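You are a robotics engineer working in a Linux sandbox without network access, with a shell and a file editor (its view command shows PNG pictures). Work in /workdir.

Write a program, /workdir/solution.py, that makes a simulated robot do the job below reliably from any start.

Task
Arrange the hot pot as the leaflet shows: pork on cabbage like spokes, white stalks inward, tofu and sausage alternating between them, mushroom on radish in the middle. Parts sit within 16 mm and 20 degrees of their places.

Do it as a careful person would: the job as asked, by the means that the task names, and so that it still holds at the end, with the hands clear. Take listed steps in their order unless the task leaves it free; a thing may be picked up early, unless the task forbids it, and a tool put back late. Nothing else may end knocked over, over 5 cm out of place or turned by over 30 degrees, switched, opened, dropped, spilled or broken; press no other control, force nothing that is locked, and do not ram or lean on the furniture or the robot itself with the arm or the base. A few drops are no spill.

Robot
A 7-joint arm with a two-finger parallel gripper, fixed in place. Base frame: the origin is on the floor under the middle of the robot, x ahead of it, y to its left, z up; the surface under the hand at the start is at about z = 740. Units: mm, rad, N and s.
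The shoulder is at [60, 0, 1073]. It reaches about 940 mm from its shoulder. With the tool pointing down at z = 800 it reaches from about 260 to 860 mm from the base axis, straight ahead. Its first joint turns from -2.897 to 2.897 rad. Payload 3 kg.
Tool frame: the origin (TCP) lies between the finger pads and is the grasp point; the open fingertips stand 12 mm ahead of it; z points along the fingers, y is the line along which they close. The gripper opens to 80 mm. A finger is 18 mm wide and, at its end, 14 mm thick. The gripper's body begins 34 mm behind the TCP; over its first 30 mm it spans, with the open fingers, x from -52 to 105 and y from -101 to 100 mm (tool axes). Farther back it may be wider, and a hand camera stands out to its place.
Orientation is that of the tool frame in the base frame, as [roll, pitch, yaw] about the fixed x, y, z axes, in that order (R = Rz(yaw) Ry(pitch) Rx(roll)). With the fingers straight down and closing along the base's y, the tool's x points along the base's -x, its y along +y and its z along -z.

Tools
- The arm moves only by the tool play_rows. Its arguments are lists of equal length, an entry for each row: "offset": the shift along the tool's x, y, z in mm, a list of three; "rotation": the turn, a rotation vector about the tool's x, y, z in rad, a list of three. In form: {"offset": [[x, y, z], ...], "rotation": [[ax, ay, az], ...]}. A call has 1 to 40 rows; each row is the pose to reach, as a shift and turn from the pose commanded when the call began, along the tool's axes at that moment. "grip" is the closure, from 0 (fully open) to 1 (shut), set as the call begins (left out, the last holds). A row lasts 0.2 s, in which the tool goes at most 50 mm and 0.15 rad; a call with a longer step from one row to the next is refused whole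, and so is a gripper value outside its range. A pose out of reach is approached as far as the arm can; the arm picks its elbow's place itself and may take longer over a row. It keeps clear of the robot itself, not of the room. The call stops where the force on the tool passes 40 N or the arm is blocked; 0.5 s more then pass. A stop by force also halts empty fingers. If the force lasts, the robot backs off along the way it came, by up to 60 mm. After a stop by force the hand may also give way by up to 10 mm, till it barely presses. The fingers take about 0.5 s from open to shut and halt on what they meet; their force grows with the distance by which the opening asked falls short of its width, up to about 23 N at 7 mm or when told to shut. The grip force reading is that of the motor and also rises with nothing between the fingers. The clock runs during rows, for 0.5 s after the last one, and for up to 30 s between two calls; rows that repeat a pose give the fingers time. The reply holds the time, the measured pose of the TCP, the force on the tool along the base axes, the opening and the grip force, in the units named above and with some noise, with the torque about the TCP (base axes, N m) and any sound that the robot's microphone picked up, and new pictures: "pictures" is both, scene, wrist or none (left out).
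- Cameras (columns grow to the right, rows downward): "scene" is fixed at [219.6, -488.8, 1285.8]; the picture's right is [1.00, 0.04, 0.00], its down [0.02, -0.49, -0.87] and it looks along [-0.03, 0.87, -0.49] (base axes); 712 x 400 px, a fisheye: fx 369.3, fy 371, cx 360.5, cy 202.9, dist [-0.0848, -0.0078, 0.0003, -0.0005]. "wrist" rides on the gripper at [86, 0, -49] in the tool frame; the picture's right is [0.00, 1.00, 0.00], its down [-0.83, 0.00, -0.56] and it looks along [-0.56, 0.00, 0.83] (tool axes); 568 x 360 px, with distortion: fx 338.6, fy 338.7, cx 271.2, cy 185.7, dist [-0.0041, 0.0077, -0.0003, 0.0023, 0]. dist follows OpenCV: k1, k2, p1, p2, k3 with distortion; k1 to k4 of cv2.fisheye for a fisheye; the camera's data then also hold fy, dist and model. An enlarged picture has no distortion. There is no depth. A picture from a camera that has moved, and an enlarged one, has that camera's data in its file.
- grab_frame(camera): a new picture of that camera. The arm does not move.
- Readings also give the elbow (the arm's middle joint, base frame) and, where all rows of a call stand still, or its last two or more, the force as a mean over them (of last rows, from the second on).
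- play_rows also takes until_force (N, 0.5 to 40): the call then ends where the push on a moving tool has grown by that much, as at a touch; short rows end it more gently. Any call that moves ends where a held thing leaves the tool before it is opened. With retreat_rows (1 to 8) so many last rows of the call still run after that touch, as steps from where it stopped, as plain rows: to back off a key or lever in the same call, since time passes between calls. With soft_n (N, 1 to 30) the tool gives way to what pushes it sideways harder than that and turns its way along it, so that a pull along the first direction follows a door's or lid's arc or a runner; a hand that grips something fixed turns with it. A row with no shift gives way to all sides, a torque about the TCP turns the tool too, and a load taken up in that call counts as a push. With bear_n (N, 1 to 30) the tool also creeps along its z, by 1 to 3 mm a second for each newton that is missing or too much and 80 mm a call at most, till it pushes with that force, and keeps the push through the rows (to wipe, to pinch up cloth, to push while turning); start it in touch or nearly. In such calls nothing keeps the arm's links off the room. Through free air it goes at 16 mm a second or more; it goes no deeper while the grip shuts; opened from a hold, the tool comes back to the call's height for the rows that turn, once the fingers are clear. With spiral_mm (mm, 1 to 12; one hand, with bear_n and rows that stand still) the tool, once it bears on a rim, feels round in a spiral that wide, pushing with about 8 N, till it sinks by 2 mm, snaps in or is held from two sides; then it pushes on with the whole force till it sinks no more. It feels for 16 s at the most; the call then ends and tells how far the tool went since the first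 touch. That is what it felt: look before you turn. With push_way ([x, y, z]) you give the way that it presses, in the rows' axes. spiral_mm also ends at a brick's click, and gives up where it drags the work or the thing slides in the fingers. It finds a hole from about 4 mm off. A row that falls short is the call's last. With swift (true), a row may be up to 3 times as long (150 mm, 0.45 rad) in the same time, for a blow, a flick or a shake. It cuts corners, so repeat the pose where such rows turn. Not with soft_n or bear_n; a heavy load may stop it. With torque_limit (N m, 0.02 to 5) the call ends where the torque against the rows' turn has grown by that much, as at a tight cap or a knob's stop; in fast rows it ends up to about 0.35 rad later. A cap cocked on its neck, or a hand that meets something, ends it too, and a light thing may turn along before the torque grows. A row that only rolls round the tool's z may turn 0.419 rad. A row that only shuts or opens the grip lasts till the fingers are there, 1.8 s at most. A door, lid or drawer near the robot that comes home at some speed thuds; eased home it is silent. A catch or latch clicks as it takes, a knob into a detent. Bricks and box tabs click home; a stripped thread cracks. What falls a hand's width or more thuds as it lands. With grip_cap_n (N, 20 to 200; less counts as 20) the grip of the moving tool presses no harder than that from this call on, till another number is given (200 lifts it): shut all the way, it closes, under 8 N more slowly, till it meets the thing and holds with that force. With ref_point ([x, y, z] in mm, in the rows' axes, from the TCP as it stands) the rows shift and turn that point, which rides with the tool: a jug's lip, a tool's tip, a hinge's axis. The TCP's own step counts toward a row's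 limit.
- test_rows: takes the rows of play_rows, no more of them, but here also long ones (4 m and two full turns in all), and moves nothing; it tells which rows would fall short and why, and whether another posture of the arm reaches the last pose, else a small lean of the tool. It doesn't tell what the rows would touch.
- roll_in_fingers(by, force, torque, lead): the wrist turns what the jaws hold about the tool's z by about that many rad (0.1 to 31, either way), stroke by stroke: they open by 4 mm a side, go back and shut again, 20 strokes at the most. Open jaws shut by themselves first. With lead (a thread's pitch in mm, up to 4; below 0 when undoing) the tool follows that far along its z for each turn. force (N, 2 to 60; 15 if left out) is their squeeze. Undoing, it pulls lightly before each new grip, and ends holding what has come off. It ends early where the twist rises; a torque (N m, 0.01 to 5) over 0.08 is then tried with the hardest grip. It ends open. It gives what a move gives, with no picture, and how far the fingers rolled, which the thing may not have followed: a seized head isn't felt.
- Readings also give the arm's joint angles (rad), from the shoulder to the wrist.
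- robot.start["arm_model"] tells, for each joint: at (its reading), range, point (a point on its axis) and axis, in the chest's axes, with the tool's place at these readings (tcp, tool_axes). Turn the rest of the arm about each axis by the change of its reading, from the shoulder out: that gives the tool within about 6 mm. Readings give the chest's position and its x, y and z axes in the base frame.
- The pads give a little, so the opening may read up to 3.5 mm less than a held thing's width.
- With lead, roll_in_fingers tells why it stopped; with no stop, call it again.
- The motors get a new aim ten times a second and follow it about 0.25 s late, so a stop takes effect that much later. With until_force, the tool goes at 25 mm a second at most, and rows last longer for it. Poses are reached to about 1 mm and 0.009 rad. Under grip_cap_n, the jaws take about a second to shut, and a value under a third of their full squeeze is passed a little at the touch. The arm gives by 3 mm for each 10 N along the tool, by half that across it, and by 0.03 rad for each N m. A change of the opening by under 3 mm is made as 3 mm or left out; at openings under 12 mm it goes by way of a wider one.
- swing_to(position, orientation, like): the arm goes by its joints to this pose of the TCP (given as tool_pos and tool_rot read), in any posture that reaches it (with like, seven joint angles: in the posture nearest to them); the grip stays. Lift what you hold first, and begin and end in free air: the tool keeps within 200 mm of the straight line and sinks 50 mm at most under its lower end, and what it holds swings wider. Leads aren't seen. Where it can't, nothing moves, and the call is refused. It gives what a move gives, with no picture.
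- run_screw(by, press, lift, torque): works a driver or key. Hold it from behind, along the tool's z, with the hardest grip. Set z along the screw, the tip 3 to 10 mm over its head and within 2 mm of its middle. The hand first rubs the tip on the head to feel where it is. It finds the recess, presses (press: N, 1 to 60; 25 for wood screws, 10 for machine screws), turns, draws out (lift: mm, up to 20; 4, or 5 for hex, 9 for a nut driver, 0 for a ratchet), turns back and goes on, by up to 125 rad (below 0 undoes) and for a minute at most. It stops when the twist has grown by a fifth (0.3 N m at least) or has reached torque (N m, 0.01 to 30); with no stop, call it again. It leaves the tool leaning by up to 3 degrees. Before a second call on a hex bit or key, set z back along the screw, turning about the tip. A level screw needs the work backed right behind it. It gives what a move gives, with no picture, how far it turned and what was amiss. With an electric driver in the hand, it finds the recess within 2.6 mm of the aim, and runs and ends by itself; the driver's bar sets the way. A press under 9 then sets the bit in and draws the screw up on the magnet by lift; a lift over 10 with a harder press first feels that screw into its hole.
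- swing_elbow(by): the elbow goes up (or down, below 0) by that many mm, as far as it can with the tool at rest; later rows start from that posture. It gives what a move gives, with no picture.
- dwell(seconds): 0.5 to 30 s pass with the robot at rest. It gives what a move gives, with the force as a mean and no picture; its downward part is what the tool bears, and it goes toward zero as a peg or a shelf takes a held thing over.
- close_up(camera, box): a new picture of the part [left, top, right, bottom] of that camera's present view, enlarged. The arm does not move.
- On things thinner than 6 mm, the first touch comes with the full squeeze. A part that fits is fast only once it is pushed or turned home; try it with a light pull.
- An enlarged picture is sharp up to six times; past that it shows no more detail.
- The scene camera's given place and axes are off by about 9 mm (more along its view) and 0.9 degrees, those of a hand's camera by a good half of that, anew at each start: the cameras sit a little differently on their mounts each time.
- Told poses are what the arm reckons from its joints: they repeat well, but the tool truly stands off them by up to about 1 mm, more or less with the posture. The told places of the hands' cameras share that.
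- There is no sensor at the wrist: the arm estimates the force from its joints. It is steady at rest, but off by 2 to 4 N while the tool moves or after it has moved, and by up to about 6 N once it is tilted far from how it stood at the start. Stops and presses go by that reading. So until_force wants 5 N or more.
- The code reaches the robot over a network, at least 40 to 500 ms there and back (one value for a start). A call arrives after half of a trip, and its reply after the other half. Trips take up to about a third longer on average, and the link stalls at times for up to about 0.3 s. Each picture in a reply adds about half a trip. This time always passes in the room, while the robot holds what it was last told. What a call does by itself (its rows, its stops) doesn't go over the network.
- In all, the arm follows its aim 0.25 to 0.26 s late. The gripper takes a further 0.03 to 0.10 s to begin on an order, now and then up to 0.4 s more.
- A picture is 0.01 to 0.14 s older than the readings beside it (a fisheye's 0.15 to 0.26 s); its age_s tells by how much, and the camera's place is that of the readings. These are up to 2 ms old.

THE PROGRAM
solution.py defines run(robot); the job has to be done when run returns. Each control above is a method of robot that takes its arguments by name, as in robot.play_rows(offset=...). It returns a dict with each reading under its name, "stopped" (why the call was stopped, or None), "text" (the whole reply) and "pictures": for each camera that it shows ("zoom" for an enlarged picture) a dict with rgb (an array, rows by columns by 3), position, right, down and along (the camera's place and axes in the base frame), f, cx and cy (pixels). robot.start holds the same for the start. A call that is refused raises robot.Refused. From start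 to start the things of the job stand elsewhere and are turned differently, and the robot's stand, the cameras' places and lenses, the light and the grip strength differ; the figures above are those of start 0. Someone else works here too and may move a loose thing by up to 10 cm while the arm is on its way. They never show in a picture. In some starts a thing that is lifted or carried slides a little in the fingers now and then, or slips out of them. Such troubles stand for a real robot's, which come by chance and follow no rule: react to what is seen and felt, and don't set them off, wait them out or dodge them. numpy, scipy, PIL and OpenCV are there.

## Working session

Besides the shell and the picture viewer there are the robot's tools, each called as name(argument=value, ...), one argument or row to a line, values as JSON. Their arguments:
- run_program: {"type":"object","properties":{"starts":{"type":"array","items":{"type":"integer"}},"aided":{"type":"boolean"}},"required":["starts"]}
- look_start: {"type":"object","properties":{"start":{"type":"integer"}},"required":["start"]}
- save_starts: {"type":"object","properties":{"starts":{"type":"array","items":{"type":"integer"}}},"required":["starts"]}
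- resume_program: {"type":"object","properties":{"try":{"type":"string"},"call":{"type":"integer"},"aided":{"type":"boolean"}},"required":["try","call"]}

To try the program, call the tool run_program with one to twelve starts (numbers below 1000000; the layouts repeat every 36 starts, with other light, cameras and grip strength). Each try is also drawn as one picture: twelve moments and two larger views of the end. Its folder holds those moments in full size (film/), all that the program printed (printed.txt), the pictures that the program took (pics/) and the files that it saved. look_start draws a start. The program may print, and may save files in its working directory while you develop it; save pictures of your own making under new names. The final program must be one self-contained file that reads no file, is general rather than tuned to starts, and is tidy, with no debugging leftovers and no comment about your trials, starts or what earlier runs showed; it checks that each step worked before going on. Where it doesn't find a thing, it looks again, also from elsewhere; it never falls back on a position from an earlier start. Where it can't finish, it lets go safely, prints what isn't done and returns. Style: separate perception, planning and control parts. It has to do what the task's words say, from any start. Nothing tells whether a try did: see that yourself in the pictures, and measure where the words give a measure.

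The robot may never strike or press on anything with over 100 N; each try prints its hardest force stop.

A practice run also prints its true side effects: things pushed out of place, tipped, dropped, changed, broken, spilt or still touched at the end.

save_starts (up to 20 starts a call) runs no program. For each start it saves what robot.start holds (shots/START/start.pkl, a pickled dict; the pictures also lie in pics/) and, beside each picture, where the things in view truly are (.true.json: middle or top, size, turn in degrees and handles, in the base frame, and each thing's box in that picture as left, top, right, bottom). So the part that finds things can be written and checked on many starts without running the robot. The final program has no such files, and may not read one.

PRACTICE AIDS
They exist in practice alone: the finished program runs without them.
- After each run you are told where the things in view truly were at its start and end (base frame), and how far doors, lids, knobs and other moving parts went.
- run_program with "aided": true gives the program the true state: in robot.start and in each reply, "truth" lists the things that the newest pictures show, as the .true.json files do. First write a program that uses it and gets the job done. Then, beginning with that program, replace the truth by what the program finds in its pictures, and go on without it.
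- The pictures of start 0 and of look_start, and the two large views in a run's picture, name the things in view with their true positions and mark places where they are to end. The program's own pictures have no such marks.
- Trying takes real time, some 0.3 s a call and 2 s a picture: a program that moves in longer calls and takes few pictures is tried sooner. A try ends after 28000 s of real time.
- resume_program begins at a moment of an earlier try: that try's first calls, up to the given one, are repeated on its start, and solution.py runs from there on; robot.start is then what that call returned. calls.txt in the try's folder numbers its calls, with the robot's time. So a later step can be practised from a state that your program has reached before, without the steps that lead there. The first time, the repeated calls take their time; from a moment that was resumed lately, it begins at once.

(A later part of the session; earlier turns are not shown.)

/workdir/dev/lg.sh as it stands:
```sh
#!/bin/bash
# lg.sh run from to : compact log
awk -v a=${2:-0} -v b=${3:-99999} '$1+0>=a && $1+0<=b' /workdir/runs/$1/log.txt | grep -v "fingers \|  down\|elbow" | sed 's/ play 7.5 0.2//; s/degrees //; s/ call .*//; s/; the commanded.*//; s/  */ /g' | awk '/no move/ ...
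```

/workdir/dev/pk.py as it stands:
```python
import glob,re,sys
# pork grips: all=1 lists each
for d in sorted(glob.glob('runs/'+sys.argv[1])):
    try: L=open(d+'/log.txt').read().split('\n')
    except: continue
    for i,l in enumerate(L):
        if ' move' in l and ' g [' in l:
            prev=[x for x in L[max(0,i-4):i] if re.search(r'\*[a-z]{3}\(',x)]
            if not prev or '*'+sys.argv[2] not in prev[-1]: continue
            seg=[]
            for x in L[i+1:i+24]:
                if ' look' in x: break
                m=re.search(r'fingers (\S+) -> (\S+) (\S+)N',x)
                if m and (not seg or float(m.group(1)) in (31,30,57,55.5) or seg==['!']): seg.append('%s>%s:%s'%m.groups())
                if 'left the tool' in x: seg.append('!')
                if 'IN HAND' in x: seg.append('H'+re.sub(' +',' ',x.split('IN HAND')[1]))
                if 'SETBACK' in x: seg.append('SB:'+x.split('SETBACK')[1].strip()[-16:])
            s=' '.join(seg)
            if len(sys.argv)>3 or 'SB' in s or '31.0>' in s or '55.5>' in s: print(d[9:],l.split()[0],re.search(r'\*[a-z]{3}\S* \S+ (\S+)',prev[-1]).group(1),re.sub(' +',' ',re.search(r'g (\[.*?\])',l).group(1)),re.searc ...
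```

run_program(
  starts=[108,109,110,111,112,115,117,118,119,123,124,126],
  aided=true,
)

```text
start 108: the program ran to its end; ended at 1071 s after 598 calls; force stops 0; side effects: none; picture: runs/035_start108/film.png
truly, at the start (base frame, mm): shallow pot middle [607.0, -99.0, 765.0], turned -90.0 degrees; cabbage stack middle [443.0, 361.0, 755.0], turned 7.0 degrees; pork slice middle [431.0, -374.0, 758.0], turned 26.0 degrees; tofu cube middle [625.0, -350.0, 764.0], turned -84.0 degrees; cabbage stack middle [447.0, 224.0, 760.0], turned 171.0 degrees; pork slice middle [466.0, -432.0, 758.0], turned 4.0 degrees; tofu cube middle [629.0, -424.0, 764.0], turned -85.0 degrees; cabbage stack middle [489.0, 157.0, 760.0], turned 2.0 degrees; tofu cube middle [588.0, -515.0, 764.0], turned -6.0 degrees; cabbage stack middle [536.0, 314.0, 760.0], turned 80.0 degrees; pork slice middle [566.0, -354.0, 758.0], turned 94.0 degrees; blood sausage slice middle [779.0, -418.0, 750.0], turned -78.0 degrees; cabbage stack middle [593.0, 240.0, 760.0], turned 4.0 degrees; pork slice middle [560.0, -427.0, 758.0], turned 5.0 degrees; blood sausage slice middle [791.0, -484.0, 750.0], turned 28.0 degrees; cabbage stack middle [599.0, 166.0, 760.0], turned 6.0 degrees
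truly, at the end (base frame, mm): shallow pot middle [607.0, -99.0, 765.0], turned -90.0 degrees; cabbage stack middle [605.0, -13.0, 754.0], turned 91.0 degrees; pork slice middle [533.0, -56.0, 768.0], turned 149.0 degrees; tofu cube middle [657.0, -13.0, 758.0], turned -120.0 degrees; cabbage stack middle [532.0, -55.0, 754.0], turned 149.0 degrees; pork slice middle [680.0, -141.0, 768.0], turned -28.0 degrees; tofu cube middle [507.0, -98.0, 758.0], turned 0.0 degrees; cabbage stack middle [607.0, -182.0, 754.0], turned -88.0 degrees; pork slice middle [606.0, -181.0, 768.0], turned -97.0 degrees; tofu cube middle [656.0, -186.0, 758.0], turned 30.0 degrees; cabbage stack middle [682.0, -56.0, 754.0], turned 30.0 degrees; pork slice middle [606.0, -13.0, 768.0], turned 88.0 degrees; blood sausage slice middle [554.0, -11.0, 756.0], turned 14.0 degrees; cabbage stack middle [680.0, -143.0, 754.0], turned -27.0 degrees; pork slice middle [680.0, -57.0, 768.0], turned 28.0 degrees; blood sausage slice middle [707.0, -99.0, 756.0], turned 2.0 degrees
Trying again: a piece of cabbage has moved.
The hot pot is arranged.

start 109: the program ran to its end; ended at 1446 s after 838 calls; force stops 0; side effects: none; picture: runs/035_start109/film.png
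truly, at the start (base frame, mm): shallow pot middle [421.0, 356.0, 765.0], turned -45.0 degrees; cabbage stack middle [32.0, 549.0, 758.0], turned 163.0 degrees; pork slice middle [493.0, 65.0, 758.0], turned 21.0 degrees; tofu cube middle [606.0, 214.0, 764.0], turned 9.0 degrees; cabbage stack middle [134.0, 537.0, 760.0], turned 43.0 degrees; pork slice middle [558.0, 6.0, 758.0], turned 87.0 degrees; tofu cube middle [681.0, 153.0, 764.0], turned -38.0 degrees; cabbage stack middle [134.0, 623.0, 760.0], turned 46.0 degrees; pork slice middle [628.0, -91.0, 754.0], turned 7.0 degrees; tofu cube middle [802.0, 90.0, 759.0], turned 64.0 degrees; cabbage stack middle [149.0, 743.0, 757.0], turned 173.0 degrees; pork slice middle [698.0, 91.0, 758.0], turned 42.0 degrees; blood sausage slice middle [806.0, 226.0, 750.0], turned 98.0 degrees; cabbage stack middle [243.0, 571.0, 760.0], turned 112.0 degrees; pork slice middle [637.0, 100.0, 758.0], turned 52.0 degrees; blood sausage slice middle [711.0, 265.0, 756.0], turned 136.0 degrees
truly, at the end (base frame, mm): shallow pot middle [421.0, 356.0, 765.0], turned -45.0 degrees; cabbage stack middle [360.0, 418.0, 754.0], turned 134.0 degrees; pork slice middle [361.0, 417.0, 768.0], turned 135.0 degrees; tofu cube middle [395.0, 453.0, 758.0], turned -75.0 degrees; cabbage stack middle [399.0, 274.0, 754.0], turned -105.0 degrees; pork slice middle [339.0, 335.0, 768.0], turned -168.0 degrees; tofu cube middle [350.0, 287.0, 758.0], turned -45.0 degrees; cabbage stack middle [504.0, 378.0, 754.0], turned 15.0 degrees; pork slice middle [398.0, 276.0, 768.0], turned -104.0 degrees; tofu cube middle [526.0, 328.0, 758.0], turned -105.0 degrees; cabbage stack middle [443.0, 436.0, 754.0], turned 73.0 degrees; pork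 slice middle [502.0, 380.0, 768.0], turned 13.0 degrees; blood sausage slice middle [325.0, 384.0, 756.0], turned -134.0 degrees; cabbage stack middle [482.0, 296.0, 754.0], turned -46.0 degrees; pork slice middle [443.0, 437.0, 768.0], turned 74.0 degrees; blood sausage slice middle [491.0, 427.0, 756.0], turned 95.0 degrees
The hot pot is arranged.

start 110: the program ran to its end; ended at 1351 s after 728 calls; force stops 0; side effects: none; picture: runs/035_start110/film.png
truly, at the start (base frame, mm): shallow pot middle [419.0, 431.0, 765.0], turned -45.0 degrees; pork slice middle [478.0, 140.0, 757.0], turned 43.0 degrees; tofu cube middle [681.0, 34.0, 758.0], turned 142.0 degrees; cabbage stack middle [112.0, 590.0, 760.0], turned 43.0 degrees; pork slice middle [601.0, 69.0, 758.0], turned 76.0 degrees; tofu cube middle [687.0, 231.0, 764.0], turned -43.0 degrees; pork slice middle [625.0, -18.0, 746.0], turned 161.0 degrees; tofu cube middle [739.0, 179.0, 764.0], turned -47.0 degrees; pork slice middle [576.0, 255.0, 758.0], turned 142.0 degrees; blood sausage slice middle [721.0, 315.0, 762.0], turned -91.0 degrees; cabbage stack middle [80.0, 683.0, 760.0], turned 136.0 degrees; pork slice middle [829.0, 211.0, 758.0], turned -94.0 degrees; blood sausage slice middle [758.0, 240.0, 762.0], turned 37.0 degrees; cabbage stack middle [220.0, 573.0, 760.0], turned 147.0 degrees; pork slice middle [697.0, 100.0, 758.0], turned -39.0 degrees; blood sausage slice middle [872.0, 268.0, 750.0], turned -132.0 degrees
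truly, at the end (base frame, mm): shallow pot middle [419.0, 431.0, 765.0], turned -45.0 degrees; cabbage stack middle [360.0, 491.0, 754.0], turned 140.0 degrees; pork slice middle [361.0, 489.0, 768.0], turned 133.0 degrees; tofu cube middle [349.0, 361.0, 758.0], turned 135.0 degrees; cabbage stack middle [396.0, 348.0, 754.0], turned -105.0 degrees; pork slice middle [397.0, 349.0, 768.0], turned -107.0 degrees; tofu cube middle [525.0, 402.0, 758.0], turned -14.0 degrees; cabbage stack middle [499.0, 452.0, 754.0], turned 14.0 degrees; pork slice middle [338.0, 409.0, 768.0], turned -167.0 degrees; tofu cube middle [395.0, 528.0, 758.0], turned -165.0 degrees; cabbage stack middle [442.0, 513.0, 754.0], turned 75.0 degrees; pork slice middle [480.0, 371.0, 768.0], turned -49.0 degrees; blood sausage slice middle [324.0, 457.0, 756.0], turned 178.0 degrees; cabbage stack middle [338.0, 410.0, 754.0], turned -165.0 degrees; pork slice middle [500.0, 453.0, 768.0], turned 17.0 degrees; blood sausage slice middle [490.0, 500.0, 756.0], turned 157.0 degrees
Trying again: the cabbage has slipped out.
Trying again: the tofu has slipped out.
Trying again: the pork has slid too far in the fingers.
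The hot pot is arranged.

start 111: the program ran to its end; ended at 1209 s after 677 calls; force stops 0; side effects: none; picture: runs/035_start111/film.png
truly, at the start (base frame, mm): shallow pot middle [452.0, -89.0, 765.0], turned -90.0 degrees; cabbage stack middle [320.0, 362.0, 760.0], turned 20.0 degrees; pork slice middle [276.0, -327.0, 754.0], turned -50.0 degrees; tofu cube middle [292.0, -571.0, 756.0], turned 85.0 degrees; cabbage stack middle [345.0, 261.0, 760.0], turned -27.0 degrees; pork slice middle [298.0, -423.0, 758.0], turned 52.0 degrees; tofu cube middle [510.0, -401.0, 764.0], turned -171.0 degrees; cabbage stack middle [329.0, 176.0, 760.0], turned -6.0 degrees; pork slice middle [392.0, -526.0, 758.0], turned -136.0 degrees; tofu cube middle [565.0, -556.0, 759.0], turned 163.0 degrees; cabbage stack middle [436.0, 353.0, 760.0], turned -47.0 degrees; pork slice middle [430.0, -348.0, 758.0], turned 1.0 degrees; blood sausage slice middle [650.0, -457.0, 750.0], turned -103.0 degrees; cabbage stack middle [443.0, 244.0, 760.0], turned -4.0 degrees; pork slice middle [426.0, -411.0, 758.0], turned -7.0 degrees; blood sausage slice middle [626.0, -517.0, 750.0], turned 149.0 degrees
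truly, at the end (base frame, mm): shallow pot middle [452.0, -89.0, 765.0], turned -90.0 degrees; cabbage stack middle [526.0, -45.0, 754.0], turned 31.0 degrees; pork slice middle [523.0, -134.0, 768.0], turned -32.0 degrees; tofu cube middle [506.0, -183.0, 758.0], turned -60.0 degrees; cabbage stack middle [527.0, -132.0, 754.0], turned -30.0 degrees; pork slice middle [379.0, -46.0, 768.0], turned 149.0 degrees; tofu cube middle [501.0, -2.0, 758.0], turned 60.0 degrees; cabbage stack middle [452.0, -3.0, 754.0], turned 91.0 degrees; pork slice middle [379.0, -132.0, 768.0], turned -151.0 degrees; tofu cube middle [352.0, -86.0, 758.0], turned -1.0 degrees; cabbage stack middle [377.0, -45.0, 754.0], turned 151.0 degrees; pork slice middle [451.0, -4.0, 768.0], turned 88.0 degrees; blood sausage slice middle [404.0, -3.0, 756.0], turned 31.0 degrees; cabbage stack middle [377.0, -131.0, 754.0], turned -150.0 degrees; pork slice middle [525.0, -47.0, 768.0], turned 28.0 degrees; blood sausage slice middle [550.0, -89.0, 756.0], turned -133.0 degrees
Trying again: the fingers closed on no cabbage.
The hot pot is arranged.

start 112: the program ran to its end; ended at 979 s after 590 calls; force stops 0; side effects: none; picture: runs/035_start112/film.png
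truly, at the start (base frame, mm): shallow pot middle [496.0, 235.0, 765.0], turned -44.0 degrees; cabbage stack middle [105.0, 446.0, 760.0], turned 154.0 degrees; pork slice middle [621.0, 14.0, 758.0], turned -9.0 degrees; tofu cube middle [705.0, 71.0, 764.0], turned -42.0 degrees; cabbage stack middle [148.0, 327.0, 759.0], turned 180.0 degrees; pork slice middle [598.0, -135.0, 753.0], turned -29.0 degrees; tofu cube middle [757.0, 19.0, 764.0], turned -43.0 degrees; cabbage stack middle [221.0, 276.0, 760.0], turned 50.0 degrees; pork slice middle [694.0, -148.0, 758.0], turned 41.0 degrees; tofu cube middle [840.0, -57.0, 764.0], turned 129.0 degrees; cabbage stack middle [212.0, 593.0, 756.0], turned 16.0 degrees; pork slice middle [736.0, -193.0, 753.0], turned -111.0 degrees; blood sausage slice middle [905.0, 76.0, 750.0], turned -33.0 degrees; cabbage stack middle [268.0, 472.0, 760.0], turned 45.0 degrees; pork slice middle [675.0, -62.0, 758.0], turned -179.0 degrees; blood sausage slice middle [805.0, 151.0, 750.0], turned -72.0 degrees
truly, at the end (base frame, mm): shallow pot middle [496.0, 235.0, 765.0], turned -44.0 degrees; cabbage stack middle [517.0, 317.0, 754.0], turned 75.0 degrees; pork slice middle [435.0, 296.0, 768.0], turned 130.0 degrees; tofu cube middle [468.0, 331.0, 758.0], turned -164.0 degrees; cabbage stack middle [413.0, 212.0, 754.0], turned -165.0 degrees; pork slice middle [474.0, 155.0, 768.0], turned -106.0 degrees; tofu cube middle [425.0, 166.0, 758.0], turned -134.0 degrees; cabbage stack middle [474.0, 152.0, 754.0], turned -109.0 degrees; pork slice middle [576.0, 259.0, 768.0], turned 13.0 degrees; tofu cube middle [592.0, 209.0, 758.0], turned 166.0 degrees; cabbage stack middle [435.0, 296.0, 754.0], turned 136.0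 degrees; pork slice middle [550.0, 182.0, 768.0], turned -45.0 degrees; blood sausage slice middle [522.0, 140.0, 756.0], turned -170.0 degrees; cabbage stack middle [578.0, 258.0, 754.0], turned 19.0 degrees; pork slice middle [515.0, 317.0, 768.0], turned 74.0 degrees; blood sausage slice middle [398.0, 260.0, 756.0], turned -21.0 degrees
The hot pot is arranged.

start 115: the program ran to its end; ended at 1241 s after 596 calls; force stops 0; side effects: none; picture: runs/035_start115/film.png
truly, at the start (base frame, mm): shallow pot middle [519.0, 326.0, 765.0], turned -44.0 degrees; cabbage stack middle [115.0, 560.0, 757.0], turned 17.0 degrees; pork slice middle [605.0, 64.0, 758.0], turned 123.0 degrees; tofu cube middle [748.0, 175.0, 764.0], turned -43.0 degrees; cabbage stack middle [167.0, 470.0, 760.0], turned -26.0 degrees; pork slice middle [655.0, -4.0, 758.0], turned -72.0 degrees; tofu cube middle [799.0, 122.0, 764.0], turned -44.0 degrees; cabbage stack middle [270.0, 431.0, 760.0], turned 42.0 degrees; pork slice middle [701.0, -91.0, 755.0], turned -25.0 degrees; tofu cube middle [822.0, -42.0, 758.0], turned -146.0 degrees; cabbage stack middle [237.0, 633.0, 760.0], turned 101.0 degrees; pork slice middle [681.0, 123.0, 758.0], turned -51.0 degrees; blood sausage slice middle [916.0, 226.0, 750.0], turned 1.0 degrees; cabbage stack middle [296.0, 561.0, 760.0], turned 44.0 degrees; pork slice middle [749.0, 74.0, 758.0], turned 45.0 degrees; blood sausage slice middle [922.0, 121.0, 762.0], turned 101.0 degrees
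truly, at the end (base frame, mm): shallow pot middle [519.0, 326.0, 765.0], turned -44.0 degrees; cabbage stack middle [457.0, 386.0, 754.0], turned 136.0 degrees; pork slice middle [538.0, 407.0, 768.0], turned 75.0 degrees; tofu cube middle [492.0, 422.0, 758.0], turned -164.0 degrees; cabbage stack middle [437.0, 303.0, 754.0], turned -164.0 degrees; pork slice middle [580.0, 267.0, 768.0], turned -45.0 degrees; tofu cube middle [450.0, 255.0, 758.0], turned -134.0 degrees; cabbage stack middle [498.0, 243.0, 754.0], turned -104.0 degrees; pork slice middle [498.0, 244.0, 768.0], turned -105.0 degrees; tofu cube middle [623.0, 297.0, 758.0], turned 75.0 degrees; cabbage stack middle [540.0, 409.0, 754.0], turned 76.0 degrees; pork slice middle [459.0, 385.0, 768.0], turned 132.0 degrees; blood sausage slice middle [588.0, 407.0, 756.0], turned 3.0 degrees; cabbage stack middle [601.0, 349.0, 754.0], turned 17.0 degrees; pork slice middle [439.0, 302.0, 768.0], turned -165.0 degrees; blood sausage slice middle [547.0, 229.0, 756.0], turned 102.0 degrees
The hot pot is arranged.

start 117: the program ran to its end; ended at 1127 s after 652 calls; force stops 0; side effects: none; picture: runs/035_start117/film.png
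truly, at the start (base frame, mm): shallow pot middle [452.0, 259.0, 765.0], turned -45.0 degrees; cabbage stack middle [55.0, 462.0, 760.0], turned -176.0 degrees; pork slice middle [507.0, -32.0, 756.0], turned -12.0 degrees; tofu cube middle [670.0, 107.0, 764.0], turned -42.0 degrees; cabbage stack middle [147.0, 413.0, 760.0], turned 41.0 degrees; pork slice middle [602.0, -76.0, 758.0], turned 34.0 degrees; tofu cube middle [722.0, 54.0, 764.0], turned -43.0 degrees; cabbage stack middle [159.0, 339.0, 760.0], turned -140.0 degrees; pork slice middle [648.0, -186.0, 754.0], turned 111.0 degrees; tofu cube middle [693.0, -117.0, 764.0], turned 29.0 degrees; cabbage stack middle [145.0, 604.0, 755.0], turned -110.0 degrees; pork slice middle [583.0, 35.0, 758.0], turned 88.0 degrees; blood sausage slice middle [839.0, 118.0, 750.0], turned 156.0 degrees; cabbage stack middle [225.0, 491.0, 760.0], turned 44.0 degrees; pork slice middle [673.0, 6.0, 758.0], turned 47.0 degrees; blood sausage slice middle [737.0, 208.0, 750.0], turned 91.0 degrees
truly, at the end (base frame, mm): shallow pot middle [452.0, 259.0, 765.0], turned -45.0 degrees; cabbage stack middle [474.0, 341.0, 754.0], turned 77.0 degrees; pork slice middle [431.0, 176.0, 768.0], turned -107.0 degrees; tofu cube middle [426.0, 355.0, 758.0], turned -165.0 degrees; cabbage stack middle [370.0, 236.0, 754.0], turned -164.0 degrees; pork slice middle [371.0, 236.0, 768.0], turned -166.0 degrees; tofu cube middle [382.0, 187.0, 758.0], turned -134.0 degrees; cabbage stack middle [430.0, 175.0, 754.0], turned -105.0 degrees; pork slice middle [511.0, 199.0, 768.0], turned -46.0 degrees; tofu cube middle [549.0, 233.0, 758.0], turned 75.0 degrees; cabbage stack middle [391.0, 319.0, 754.0], turned 135.0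 degrees; pork slice middle [391.0, 316.0, 768.0], turned 134.0 degrees; blood sausage slice middle [479.0, 163.0, 756.0], turned 19.0 degrees; cabbage stack middle [534.0, 281.0, 754.0], turned 18.0 degrees; pork slice middle [474.0, 340.0, 768.0], turned 74.0 degrees; blood sausage slice middle [355.0, 283.0, 756.0], turned 130.0 degrees
Trying again: the hand ended 8 mm short (stopped in row 8: the force on the tool changed by as much as was asked; the commanded pose now lies on the row's line, as far along as the tool got).
The hot pot is arranged.

start 118: the program ran to its end; ended at 1079 s after 633 calls; force stops 0; side effects: none; picture: runs/035_start118/film.png
truly, at the start (base frame, mm): shallow pot middle [419.0, 289.0, 765.0], turned -45.0 degrees; cabbage stack middle [10.0, 527.0, 760.0], turned -81.0 degrees; pork slice middle [765.0, -20.0, 754.0], turned -100.0 degrees; tofu cube middle [531.0, 40.0, 764.0], turned -119.0 degrees; cabbage stack middle [104.0, 474.0, 760.0], turned 37.0 degrees; pork slice middle [498.0, -27.0, 754.0], turned -53.0 degrees; tofu cube middle [660.0, 115.0, 764.0], turned 171.0 degrees; cabbage stack middle [154.0, 400.0, 760.0], turned -164.0 degrees; pork slice middle [577.0, -85.0, 758.0], turned 149.0 degrees; tofu cube middle [685.0, -103.0, 758.0], turned 55.0 degrees; cabbage stack middle [177.0, 573.0, 760.0], turned 113.0 degrees; pork slice middle [573.0, 107.0, 758.0], turned 113.0 degrees; blood sausage slice middle [660.0, 214.0, 762.0], turned -43.0 degrees; cabbage stack middle [164.0, 697.0, 757.0], turned -41.0 degrees; pork slice middle [638.0, 41.0, 758.0], turned 47.0 degrees; blood sausage slice middle [755.0, 238.0, 750.0], turned -50.0 degrees
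truly, at the end (base frame, mm): shallow pot middle [419.0, 289.0, 765.0], turned -45.0 degrees; cabbage stack middle [441.0, 368.0, 754.0], turned 75.0 degrees; pork slice middle [478.0, 229.0, 768.0], turned -47.0 degrees; tofu cube middle [393.0, 385.0, 758.0], turned 105.0 degrees; cabbage stack middle [337.0, 267.0, 754.0], turned -164.0 degrees; pork slice middle [397.0, 207.0, 768.0], turned -107.0 degrees; tofu cube middle [350.0, 217.0, 758.0], turned -135.0 degrees; cabbage stack middle [397.0, 205.0, 754.0], turned -105.0 degrees; pork slice middle [338.0, 266.0, 768.0], turned -166.0 degrees; tofu cube middle [523.0, 261.0, 758.0], turned -105.0 degrees; cabbage stack middle [502.0, 310.0, 754.0], turned 19.0 degrees; pork slice middle [359.0, 348.0, 768.0], turned 134.0 degrees; blood sausage slice middle [323.0, 314.0, 756.0], turned -121.0 degrees; cabbage stack middle [360.0, 348.0, 754.0], turned 138.0 degrees; pork slice middle [440.0, 369.0, 768.0], turned 73.0 degrees; blood sausage slice middle [489.0, 357.0, 756.0], turned -35.0 degrees
Trying again: the radish has slipped out.
Trying again: the sausage has slipped out.
The hot pot is arranged.

start 119: the program ran to its end; ended at 1098 s after 589 calls; force stops 0; side effects: none; picture: runs/035_start119/film.png
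truly, at the start (base frame, mm): shallow pot middle [487.0, 421.0, 765.0], turned -45.0 degrees; cabbage stack middle [77.0, 660.0, 760.0], turned 7.0 degrees; pork slice middle [502.0, 110.0, 756.0], turned 13.0 degrees; tofu cube middle [679.0, -35.0, 758.0], turned -144.0 degrees; cabbage stack middle [133.0, 556.0, 760.0], turned 38.0 degrees; pork slice middle [563.0, 43.0, 753.0], turned 145.0 degrees; tofu cube middle [852.0, 134.0, 758.0], turned -101.0 degrees; cabbage stack middle [154.0, 462.0, 760.0], turned -26.0 degrees; pork slice middle [659.0, 28.0, 758.0], turned 41.0 degrees; tofu cube middle [623.0, 98.0, 764.0], turned 73.0 degrees; cabbage stack middle [210.0, 780.0, 760.0], turned -163.0 degrees; pork slice middle [672.0, 224.0, 758.0], turned -135.0 degrees; blood sausage slice middle [899.0, 234.0, 750.0], turned 144.0 degrees; cabbage stack middle [189.0, 640.0, 760.0], turned 27.0 degrees; pork slice middle [743.0, 189.0, 758.0], turned -75.0 degrees; blood sausage slice middle [751.0, 337.0, 750.0], turned -16.0 degrees
truly, at the end (base frame, mm): shallow pot middle [487.0, 421.0, 765.0], turned -45.0 degrees; cabbage stack middle [425.0, 482.0, 754.0], turned 135.0 degrees; pork slice middle [405.0, 399.0, 768.0], turned -167.0 degrees; tofu cube middle [413.0, 342.0, 758.0], turned -46.0 degrees; cabbage stack middle [404.0, 400.0, 754.0], turned -164.0 degrees; pork slice middle [547.0, 363.0, 768.0], turned -50.0 degrees; tofu cube middle [582.0, 395.0, 758.0], turned 162.0 degrees; cabbage stack middle [464.0, 339.0, 754.0], turned -104.0 degrees; pork slice middle [465.0, 340.0, 768.0], turned -106.0 degrees; tofu cube middle [461.0, 518.0, 758.0], turned -75.0 degrees; cabbage stack middle [509.0, 505.0, 754.0], turned 74.0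 degrees; pork slice middle [426.0, 481.0, 768.0], turned 135.0 degrees; blood sausage slice middle [511.0, 323.0, 756.0], turned 131.0 degrees; cabbage stack middle [570.0, 443.0, 754.0], turned 17.0 degrees; pork slice middle [509.0, 502.0, 768.0], turned 74.0 degrees; blood sausage slice middle [391.0, 447.0, 756.0], turned 39.0 degrees
The hot pot is arranged.

start 123: the program ran to its end; ended at 1201 s after 630 calls; force stops 0; side effects: none; picture: runs/035_start123/film.png
truly, at the start (base frame, mm): shallow pot middle [516.0, 383.0, 765.0], turned -44.0 degrees; cabbage stack middle [61.0, 566.0, 756.0], turned 17.0 degrees; pork slice middle [532.0, 82.0, 756.0], turned 114.0 degrees; tofu cube middle [805.0, 24.0, 758.0], turned 63.0 degrees; cabbage stack middle [189.0, 509.0, 760.0], turned 41.0 degrees; pork slice middle [638.0, 48.0, 758.0], turned 46.0 degrees; tofu cube middle [754.0, 163.0, 764.0], turned -43.0 degrees; cabbage stack middle [268.0, 454.0, 760.0], turned 40.0 degrees; pork slice middle [709.0, -65.0, 755.0], turned 125.0 degrees; tofu cube middle [797.0, 126.0, 764.0], turned 69.0 degrees; cabbage stack middle [213.0, 690.0, 760.0], turned 43.0 degrees; pork slice middle [898.0, 137.0, 757.0], turned 129.0 degrees; blood sausage slice middle [708.0, 234.0, 762.0], turned 164.0 degrees; cabbage stack middle [262.0, 619.0, 760.0], turned 109.0 degrees; pork slice middle [657.0, 162.0, 758.0], turned 122.0 degrees; blood sausage slice middle [831.0, 178.0, 762.0], turned 156.0 degrees
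truly, at the end (base frame, mm): shallow pot middle [516.0, 383.0, 765.0], turned -44.0 degrees; cabbage stack middle [455.0, 444.0, 754.0], turned 137.0 degrees; pork slice middle [597.0, 409.0, 768.0], turned 15.0 degrees; tofu cube middle [623.0, 357.0, 758.0], turned -105.0 degrees; cabbage stack middle [433.0, 360.0, 754.0], turned -163.0 degrees; pork slice middle [536.0, 466.0, 768.0], turned 75.0 degrees; tofu cube middle [489.0, 480.0, 758.0], turned 17.0 degrees; cabbage stack middle [578.0, 324.0, 754.0], turned -44.0 degrees; pork slice middle [497.0, 301.0, 768.0], turned -105.0 degrees; tofu cube middle [448.0, 311.0, 758.0], turned 46.0 degrees; cabbage stack middle [537.0, 467.0, 754.0], turned 77.0 degrees; pork slice middle [578.0, 327.0, 768.0], turned -49.0 degrees; blood sausage slice middle [421.0, 408.0, 756.0], turned 178.0 degrees; cabbage stack middle [599.0, 408.0, 754.0], turned 16.0 degrees; pork slice middle [455.0, 441.0, 768.0], turned 134.0 degrees; blood sausage slice middle [544.0, 288.0, 756.0], turned 65.0 degrees
The hot pot is arranged.

start 124: the program ran to its end; ended at 3258 s after 1648 calls; force stops 0; side effects: none; picture: runs/035_start124/film.png
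truly, at the start (base frame, mm): shallow pot middle [451.0, -242.0, 765.0], turned -90.0 degrees; cabbage stack middle [287.0, 218.0, 760.0], turned 53.0 degrees; pork slice middle [437.0, -576.0, 758.0], turned -7.0 degrees; tofu cube middle [462.0, -460.0, 764.0], turned 108.0 degrees; cabbage stack middle [330.0, 108.0, 760.0], turned -8.0 degrees; pork slice middle [295.0, -532.0, 758.0], turned 55.0 degrees; tofu cube middle [281.0, -704.0, 752.0], turned -30.0 degrees; cabbage stack middle [275.0, 21.0, 760.0], turned -20.0 degrees; pork slice middle [336.0, -646.0, 758.0], turned -4.0 degrees; tofu cube middle [362.0, -567.0, 764.0], turned -150.0 degrees; cabbage stack middle [579.0, 225.0, 757.0], turned -82.0 degrees; pork slice middle [419.0, -513.0, 758.0], turned 174.0 degrees; blood sausage slice middle [600.0, -467.0, 758.0], turned 50.0 degrees; cabbage stack middle [440.0, 100.0, 760.0], turned -5.0 degrees; pork slice middle [357.0, -707.0, 753.0], turned 164.0 degrees; blood sausage slice middle [615.0, -643.0, 750.0], turned -27.0 degrees
truly, at the end (base frame, mm): shallow pot middle [451.0, -242.0, 765.0], turned -90.0 degrees; cabbage stack middle [525.0, -199.0, 754.0], turned 30.0 degrees; pork slice middle [524.0, -199.0, 768.0], turned 29.0 degrees; tofu cube middle [502.0, -155.0, 758.0], turned 150.0 degrees; cabbage stack middle [376.0, -198.0, 754.0], turned 150.0 degrees; pork slice middle [377.0, -199.0, 768.0], turned 149.0 degrees; tofu cube middle [499.0, -329.0, 758.0], turned -60.0 degrees; cabbage stack middle [372.0, -288.0, 754.0], turned -151.0 degrees; pork slice middle [523.0, -284.0, 768.0], turned -31.0 degrees; tofu cube middle [351.0, -241.0, 758.0], turned -180.0 degrees; cabbage stack middle [451.0, -155.0, 754.0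], turned 91.0 degrees; pork slice middle [450.0, -156.0, 768.0], turned 88.0 degrees; blood sausage slice middle [554.0, -243.0, 756.0], turned 91.0 degrees; cabbage stack middle [524.0, -285.0, 754.0], turned -29.0 degrees; pork slice middle [377.0, -283.0, 768.0], turned -153.0 degrees; blood sausage slice middle [631.0, -736.0, 750.0], turned -27.0 degrees
Trying again: the pork has slipped out.
Trying again: the pork has slipped out.
Not done: sausage at 330 degrees.

start 126: the program ran to its end; ended at 1036 s after 601 calls; force stops 0; side effects: none; picture: runs/035_start126/film.png
truly, at the start (base frame, mm): shallow pot middle [384.0, 325.0, 765.0], turned -45.0 degrees; cabbage stack middle [-13.0, 566.0, 760.0], turned 153.0 degrees; pork slice middle [474.0, 62.0, 758.0], turned 126.0 degrees; tofu cube middle [578.0, 206.0, 764.0], turned 161.0 degrees; cabbage stack middle [47.0, 442.0, 760.0], turned -134.0 degrees; pork slice middle [536.0, 10.0, 758.0], turned 46.0 degrees; tofu cube middle [651.0, 125.0, 764.0], turned -43.0 degrees; cabbage stack middle [118.0, 417.0, 760.0], turned 30.0 degrees; pork slice middle [634.0, -63.0, 757.0], turned -51.0 degrees; tofu cube middle [747.0, 25.0, 758.0], turned -156.0 degrees; cabbage stack middle [82.0, 659.0, 760.0], turned -40.0 degrees; pork slice middle [524.0, 121.0, 758.0], turned -88.0 degrees; blood sausage slice middle [661.0, 265.0, 756.0], turned -176.0 degrees; cabbage stack middle [139.0, 562.0, 760.0], turned 45.0 degrees; pork slice middle [574.0, -79.0, 758.0], turned 131.0 degrees; blood sausage slice middle [735.0, 233.0, 750.0], turned -170.0 degrees
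truly, at the end (base frame, mm): shallow pot middle [384.0, 325.0, 765.0], turned -45.0 degrees; cabbage stack middle [405.0, 406.0, 754.0], turned 76.0 degrees; pork slice middle [403.0, 406.0, 768.0], turned 73.0 degrees; tofu cube middle [359.0, 421.0, 758.0], turned 15.0 degrees; cabbage stack middle [301.0, 301.0, 754.0], turned -165.0 degrees; pork slice middle [302.0, 300.0, 768.0], turned -166.0 degrees; tofu cube middle [314.0, 254.0, 758.0], turned -44.0 degrees; cabbage stack middle [361.0, 241.0, 754.0], turned -104.0 degrees; pork slice middle [443.0, 267.0, 768.0], turned -46.0 degrees; tofu cube middle [487.0, 294.0, 758.0], turned 74.0 degrees; cabbage stack middle [323.0, 384.0, 754.0], turned 140.0 degrees; pork slice middle [323.0, 383.0, 768.0], turned 133.0 degrees; blood sausage slice middle [454.0, 396.0, 756.0], turned -170.0 degrees; cabbage stack middle [467.0, 347.0, 754.0], turned 15.0 degrees; pork slice middle [364.0, 243.0, 768.0], turned -107.0 degrees; blood sausage slice middle [288.0, 350.0, 756.0], turned -84.0 degrees
The hot pot is arranged.
```

```bash
cd /workdir; W=170 dev/lg.sh 035_start124 380 1500 | head -90; python3 dev/pk.py "035_*" por; grep -h "DRAW\|ASIDE" runs/035_*/log.txt | wc -l; grep -c "DRAW\|ASIDE" runs/035_*/log.txt
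```

```text
 403.5 look [51, 52] *cab(452,-153,754 y90 t0 q1.02)d1
 408.2 FILL sausage at 210 try 0
 415.2 look [53, 54] *sau(543,-542,762 y-130 t0 q0.88)d1
 415.2 move g [ 0.2 -0.3 9.5] op 48 lean 8/9 tw -1.7/0.2 to [ 402.7 -156. 757.3] r 726
 453.6 look [57, 58] *sau(402,-155,756 y4 t0 q0.84)d2
 453.6 FILL sausage at 90 try 0
 462.4 look [59, 60] *sau(600,-466,758 y-23 t41 q0.64)d1
 462.4 move g [-5. -1.6 14.9] op 48 lean 11/26 tw -0.1/0.5 to [ 554.4 -242.6 758.4] r 718
 481.4 IN HAND 62 None 10.0
 495.4 look [63, 64] *sau(554,-243,756 y24 t0 q0.90)d2
 505.1 FILL sausage at 330 try 0
 512.3 look [65, 66] *sau(616,-643,750 y-71 t0 q0.78)d8
   nomove x1
 517.3 FILL sausage at 330 try 1
 526.0 look [67, 68] *sau(616,-643,750 y-72 t0 q0.76)d0
   nomove x2
 526.0 LOOSEN sau(616,-643,750 y-72 t0 q0.76) 0
 550.8 drag [ 0. 50. 0.] [0. 0. 0.] [-0.8 0.1 -8.3] F [1.4, 0.1, 1.2]
 552.4 DRAW True sau(616,-643,750 y-72 t0 q0.76) [ 0. 50. 0.]
 558.4 look [69, 70] +sau(631,-735,750 y-111 t0 q0.64) -sau(616,-643,750 y-72 t0 q0.76)
 558.4 FILL sausage at 330 try 2
 565.5 look [71, 72] *sau(632,-736,750 y55 t0 q0.61)d1
   nomove x1
 571.1 FILL sausage at 330 try 3
 579.9 look [73, 74] *sau(632,-736,750 y-149 t0 q0.60)d1
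   nomove x2
 579.9 LOOSEN sau(632,-736,750 y-149 t0 q0.60) 0
 579.9 DRAW False sau(632,-736,750 y-149 t0 q0.60) [-43.3 25. 0. ]
 579.9 DRAW False sau(632,-736,750 y-149 t0 q0.60) [ 0. 50. 0.]
 579.9 DRAW False sau(632,-736,750 y-149 t0 q0.60) [-15. 26. 0.]
 579.9 DRAW False sau(632,-736,750 y-149 t0 q0.60) [-26. 15. 0.]
 579.9 DRAW False sau(632,-736,750 y-149 t0 q0.60) [-50. 0. 0.]
 579.9 DRAW False sau(632,-736,750 y-149 t0 q0.60) [ 0. 30. 0.]
 579.9 DRAW False sau(632,-736,750 y-149 t0 q0.60) [-30. 0. 0.]
 579.9 DRAW False sau(632,-736,750 y-149 t0 q0.60) [-7.5 13. 0. ]
 579.9 DRAW False sau(632,-736,750 y-149 t0 q0.60) [-13. 7.5 0. ]
 579.9 DRAW False sau(632,-736,750 y-149 t0 q0.60) [ 0. 15. 0.]
 579.9 DRAW False sau(632,-736,750 y-149 t0 q0.60) [-43.3 25. 0. ]
 579.9 DRAW False sau(632,-736,750 y-149 t0 q0.60) [ 0. 50. 0.]
 579.9 DRAW False sau(632,-736,750 y-149 t0 q0.60) [-15. 26. 0.]
 579.9 DRAW False sau(632,-736,750 y-149 t0 q0.60) [-26. 15. 0.]
 579.9 DRAW False sau(632,-736,750 y-149 t0 q0.60) [-50. 0. 0.]
 579.9 DRAW False sau(632,-736,750 y-149 t0 q0.60) [ 0. 30. 0.]
 579.9 DRAW False sau(632,-736,750 y-149 t0 q0.60) [-30. 0. 0.]
 579.9 DRAW False sau(632,-736,750 y-149 t0 q0.60) [-7.5 13. 0. ]
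 579.9 DRAW False sau(632,-736,750 y-149 t0 q0.60) [-13. 7.5 0. ]
 579.9 DRAW False sau(632,-736,750 y-149 t0 q0.60) [ 0. 15. 0.]
 579.9 DRAW False sau(632,-736,750 y-149 t0 q0.60) [25. 43.3 0. ]
 579.9 DRAW False sau(632,-736,750 y-149 t0 q0.60) [-15. 0. 0.]
 579.9 DRAW False sau(632,-736,750 y-149 t0 q0.60) [15. 26. 0.]
 579.9 DRAW False sau(632,-736,750 y-149 t0 q0.60) [ 7.5 13. 0. ]
 612.9 FILL sausage at 330 try 4
 621.7 look [75, 76] *sau(632,-735,750 y-168 t0 q0.60)d0
   nomove x2
 621.7 LOOSEN sau(632,-735,750 y-168 t0 q0.60) 4
 621.7 DRAW False sau(632,-735,750 y-168 t0 q0.60) [-43.3 25. 0. ]
 621.7 DRAW False sau(632,-735,750 y-168 t0 q0.60) [ 0. 50. 0.]
 621.7 DRAW False sau(632,-735,750 y-168 t0 q0.60) [-15. 26. 0.]
 621.7 DRAW False sau(632,-735,750 y-168 t0 q0.60) [-26. 15. 0.]
 621.7 DRAW False sau(632,-735,750 y-168 t0 q0.60) [-50. 0. 0.]
 621.7 DRAW False sau(632,-735,750 y-168 t0 q0.60) [ 0. 30. 0.]
 621.7 DRAW False sau(632,-735,750 y-168 t0 q0.60) [-30. 0. 0.]
 621.7 DRAW False sau(632,-735,750 y-168 t0 q0.60) [-7.5 13. 0. ]
 621.7 DRAW False sau(632,-735,750 y-168 t0 q0.60) [-13. 7.5 0. ]
 621.7 DRAW False sau(632,-735,750 y-168 t0 q0.60) [ 0. 15. 0.]
 621.7 DRAW False sau(632,-735,750 y-168 t0 q0.60) [-43.3 25. 0. ]
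 621.7 DRAW False sau(632,-735,750 y-168 t0 q0.60) [ 0. 50. 0.]
 621.7 DRAW False sau(632,-735,750 y-168 t0 q0.60) [-15. 26. 0.]
 621.7 DRAW False sau(632,-735,750 y-168 t0 q0.60) [-26. 15. 0.]
 621.7 DRAW False sau(632,-735,750 y-168 t0 q0.60) [-50. 0. 0.]
 621.7 DRAW False sau(632,-735,750 y-168 t0 q0.60) [ 0. 30. 0.]
 621.7 DRAW False sau(632,-735,750 y-168 t0 q0.60) [-30. 0. 0.]
 621.7 DRAW False sau(632,-735,750 y-168 t0 q0.60) [-7.5 13. 0. ]
 621.7 DRAW False sau(632,-735,750 y-168 t0 q0.60) [-13. 7.5 0. ]
 621.7 DRAW False sau(632,-735,750 y-168 t0 q0.60) [ 0. 15. 0.]
 621.7 DRAW False sau(632,-735,750 y-168 t0 q0.60) [25. 43.3 0. ]
 621.7 DRAW False sau(632,-735,750 y-168 t0 q0.60) [-15. 0. 0.]
 621.7 DRAW False sau(632,-735,750 y-168 t0 q0.60) [15. 26. 0.]
 621.7 DRAW False sau(632,-735,750 y-168 t0 q0.60) [ 7.5 13. 0. ]
 621.7 FILL sausage at 330 try 5
 648.8 look [77, 78] *sau(632,-736,750 y110 t0 q0.61)d1
   nomove x2
 648.8 LOOSEN sau(632,-736,750 y110 t0 q0.61) 8
 648.8 DRAW False sau(632,-736,750 y110 t0 q0.61) [-43.3 25. 0. ]
 648.8 DRAW False sau(632,-736,750 y110 t0 q0.61) [ 0. 50. 0.]
 648.8 DRAW False sau(632,-736,750 y110 t0 q0.61) [-15. 26. 0.]
 648.8 DRAW False sau(632,-736,750 y110 t0 q0.61) [-26. 15. 0.]
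 648.8 DRAW False sau(632,-736,750 y110 t0 q0.61) [-50. 0. 0.]
 648.8 DRAW False sau(632,-736,750 y110 t0 q0.61) [ 0. 30. 0.]
 648.8 DRAW False sau(632,-736,750 y110 t0 q0.61) [-30. 0. 0.]
start110 936.6 t0 [0. 0. 9.] 0/1 57.0>57.2:1.4 H 116 [ -2.6 -0.4 -12.1] 1.7 SB:r in the fingers
start124 1535.0 t0 [0. 0. 9.] 0/0 57.0>57.4:1.1 H 185 None 0.1 SB: has slipped out
start124 1609.4 t22 [-0. -5.2 10.1] 10/27 57.0>57.4:0.9 ! H 197 None 0.1 SB: has slipped out
369
runs/035_start108/log.txt:0
runs/035_start109/log.txt:4
runs/035_start110/log.txt:1
runs/035_start111/log.txt:1
runs/035_start112/log.txt:0
runs/035_start115/log.txt:0
runs/035_start117/log.txt:1
runs/035_start118/log.txt:0
runs/035_start119/log.txt:0
runs/035_start123/log.txt:1
runs/035_start124/log.txt:361
runs/035_start126/log.txt:0
```

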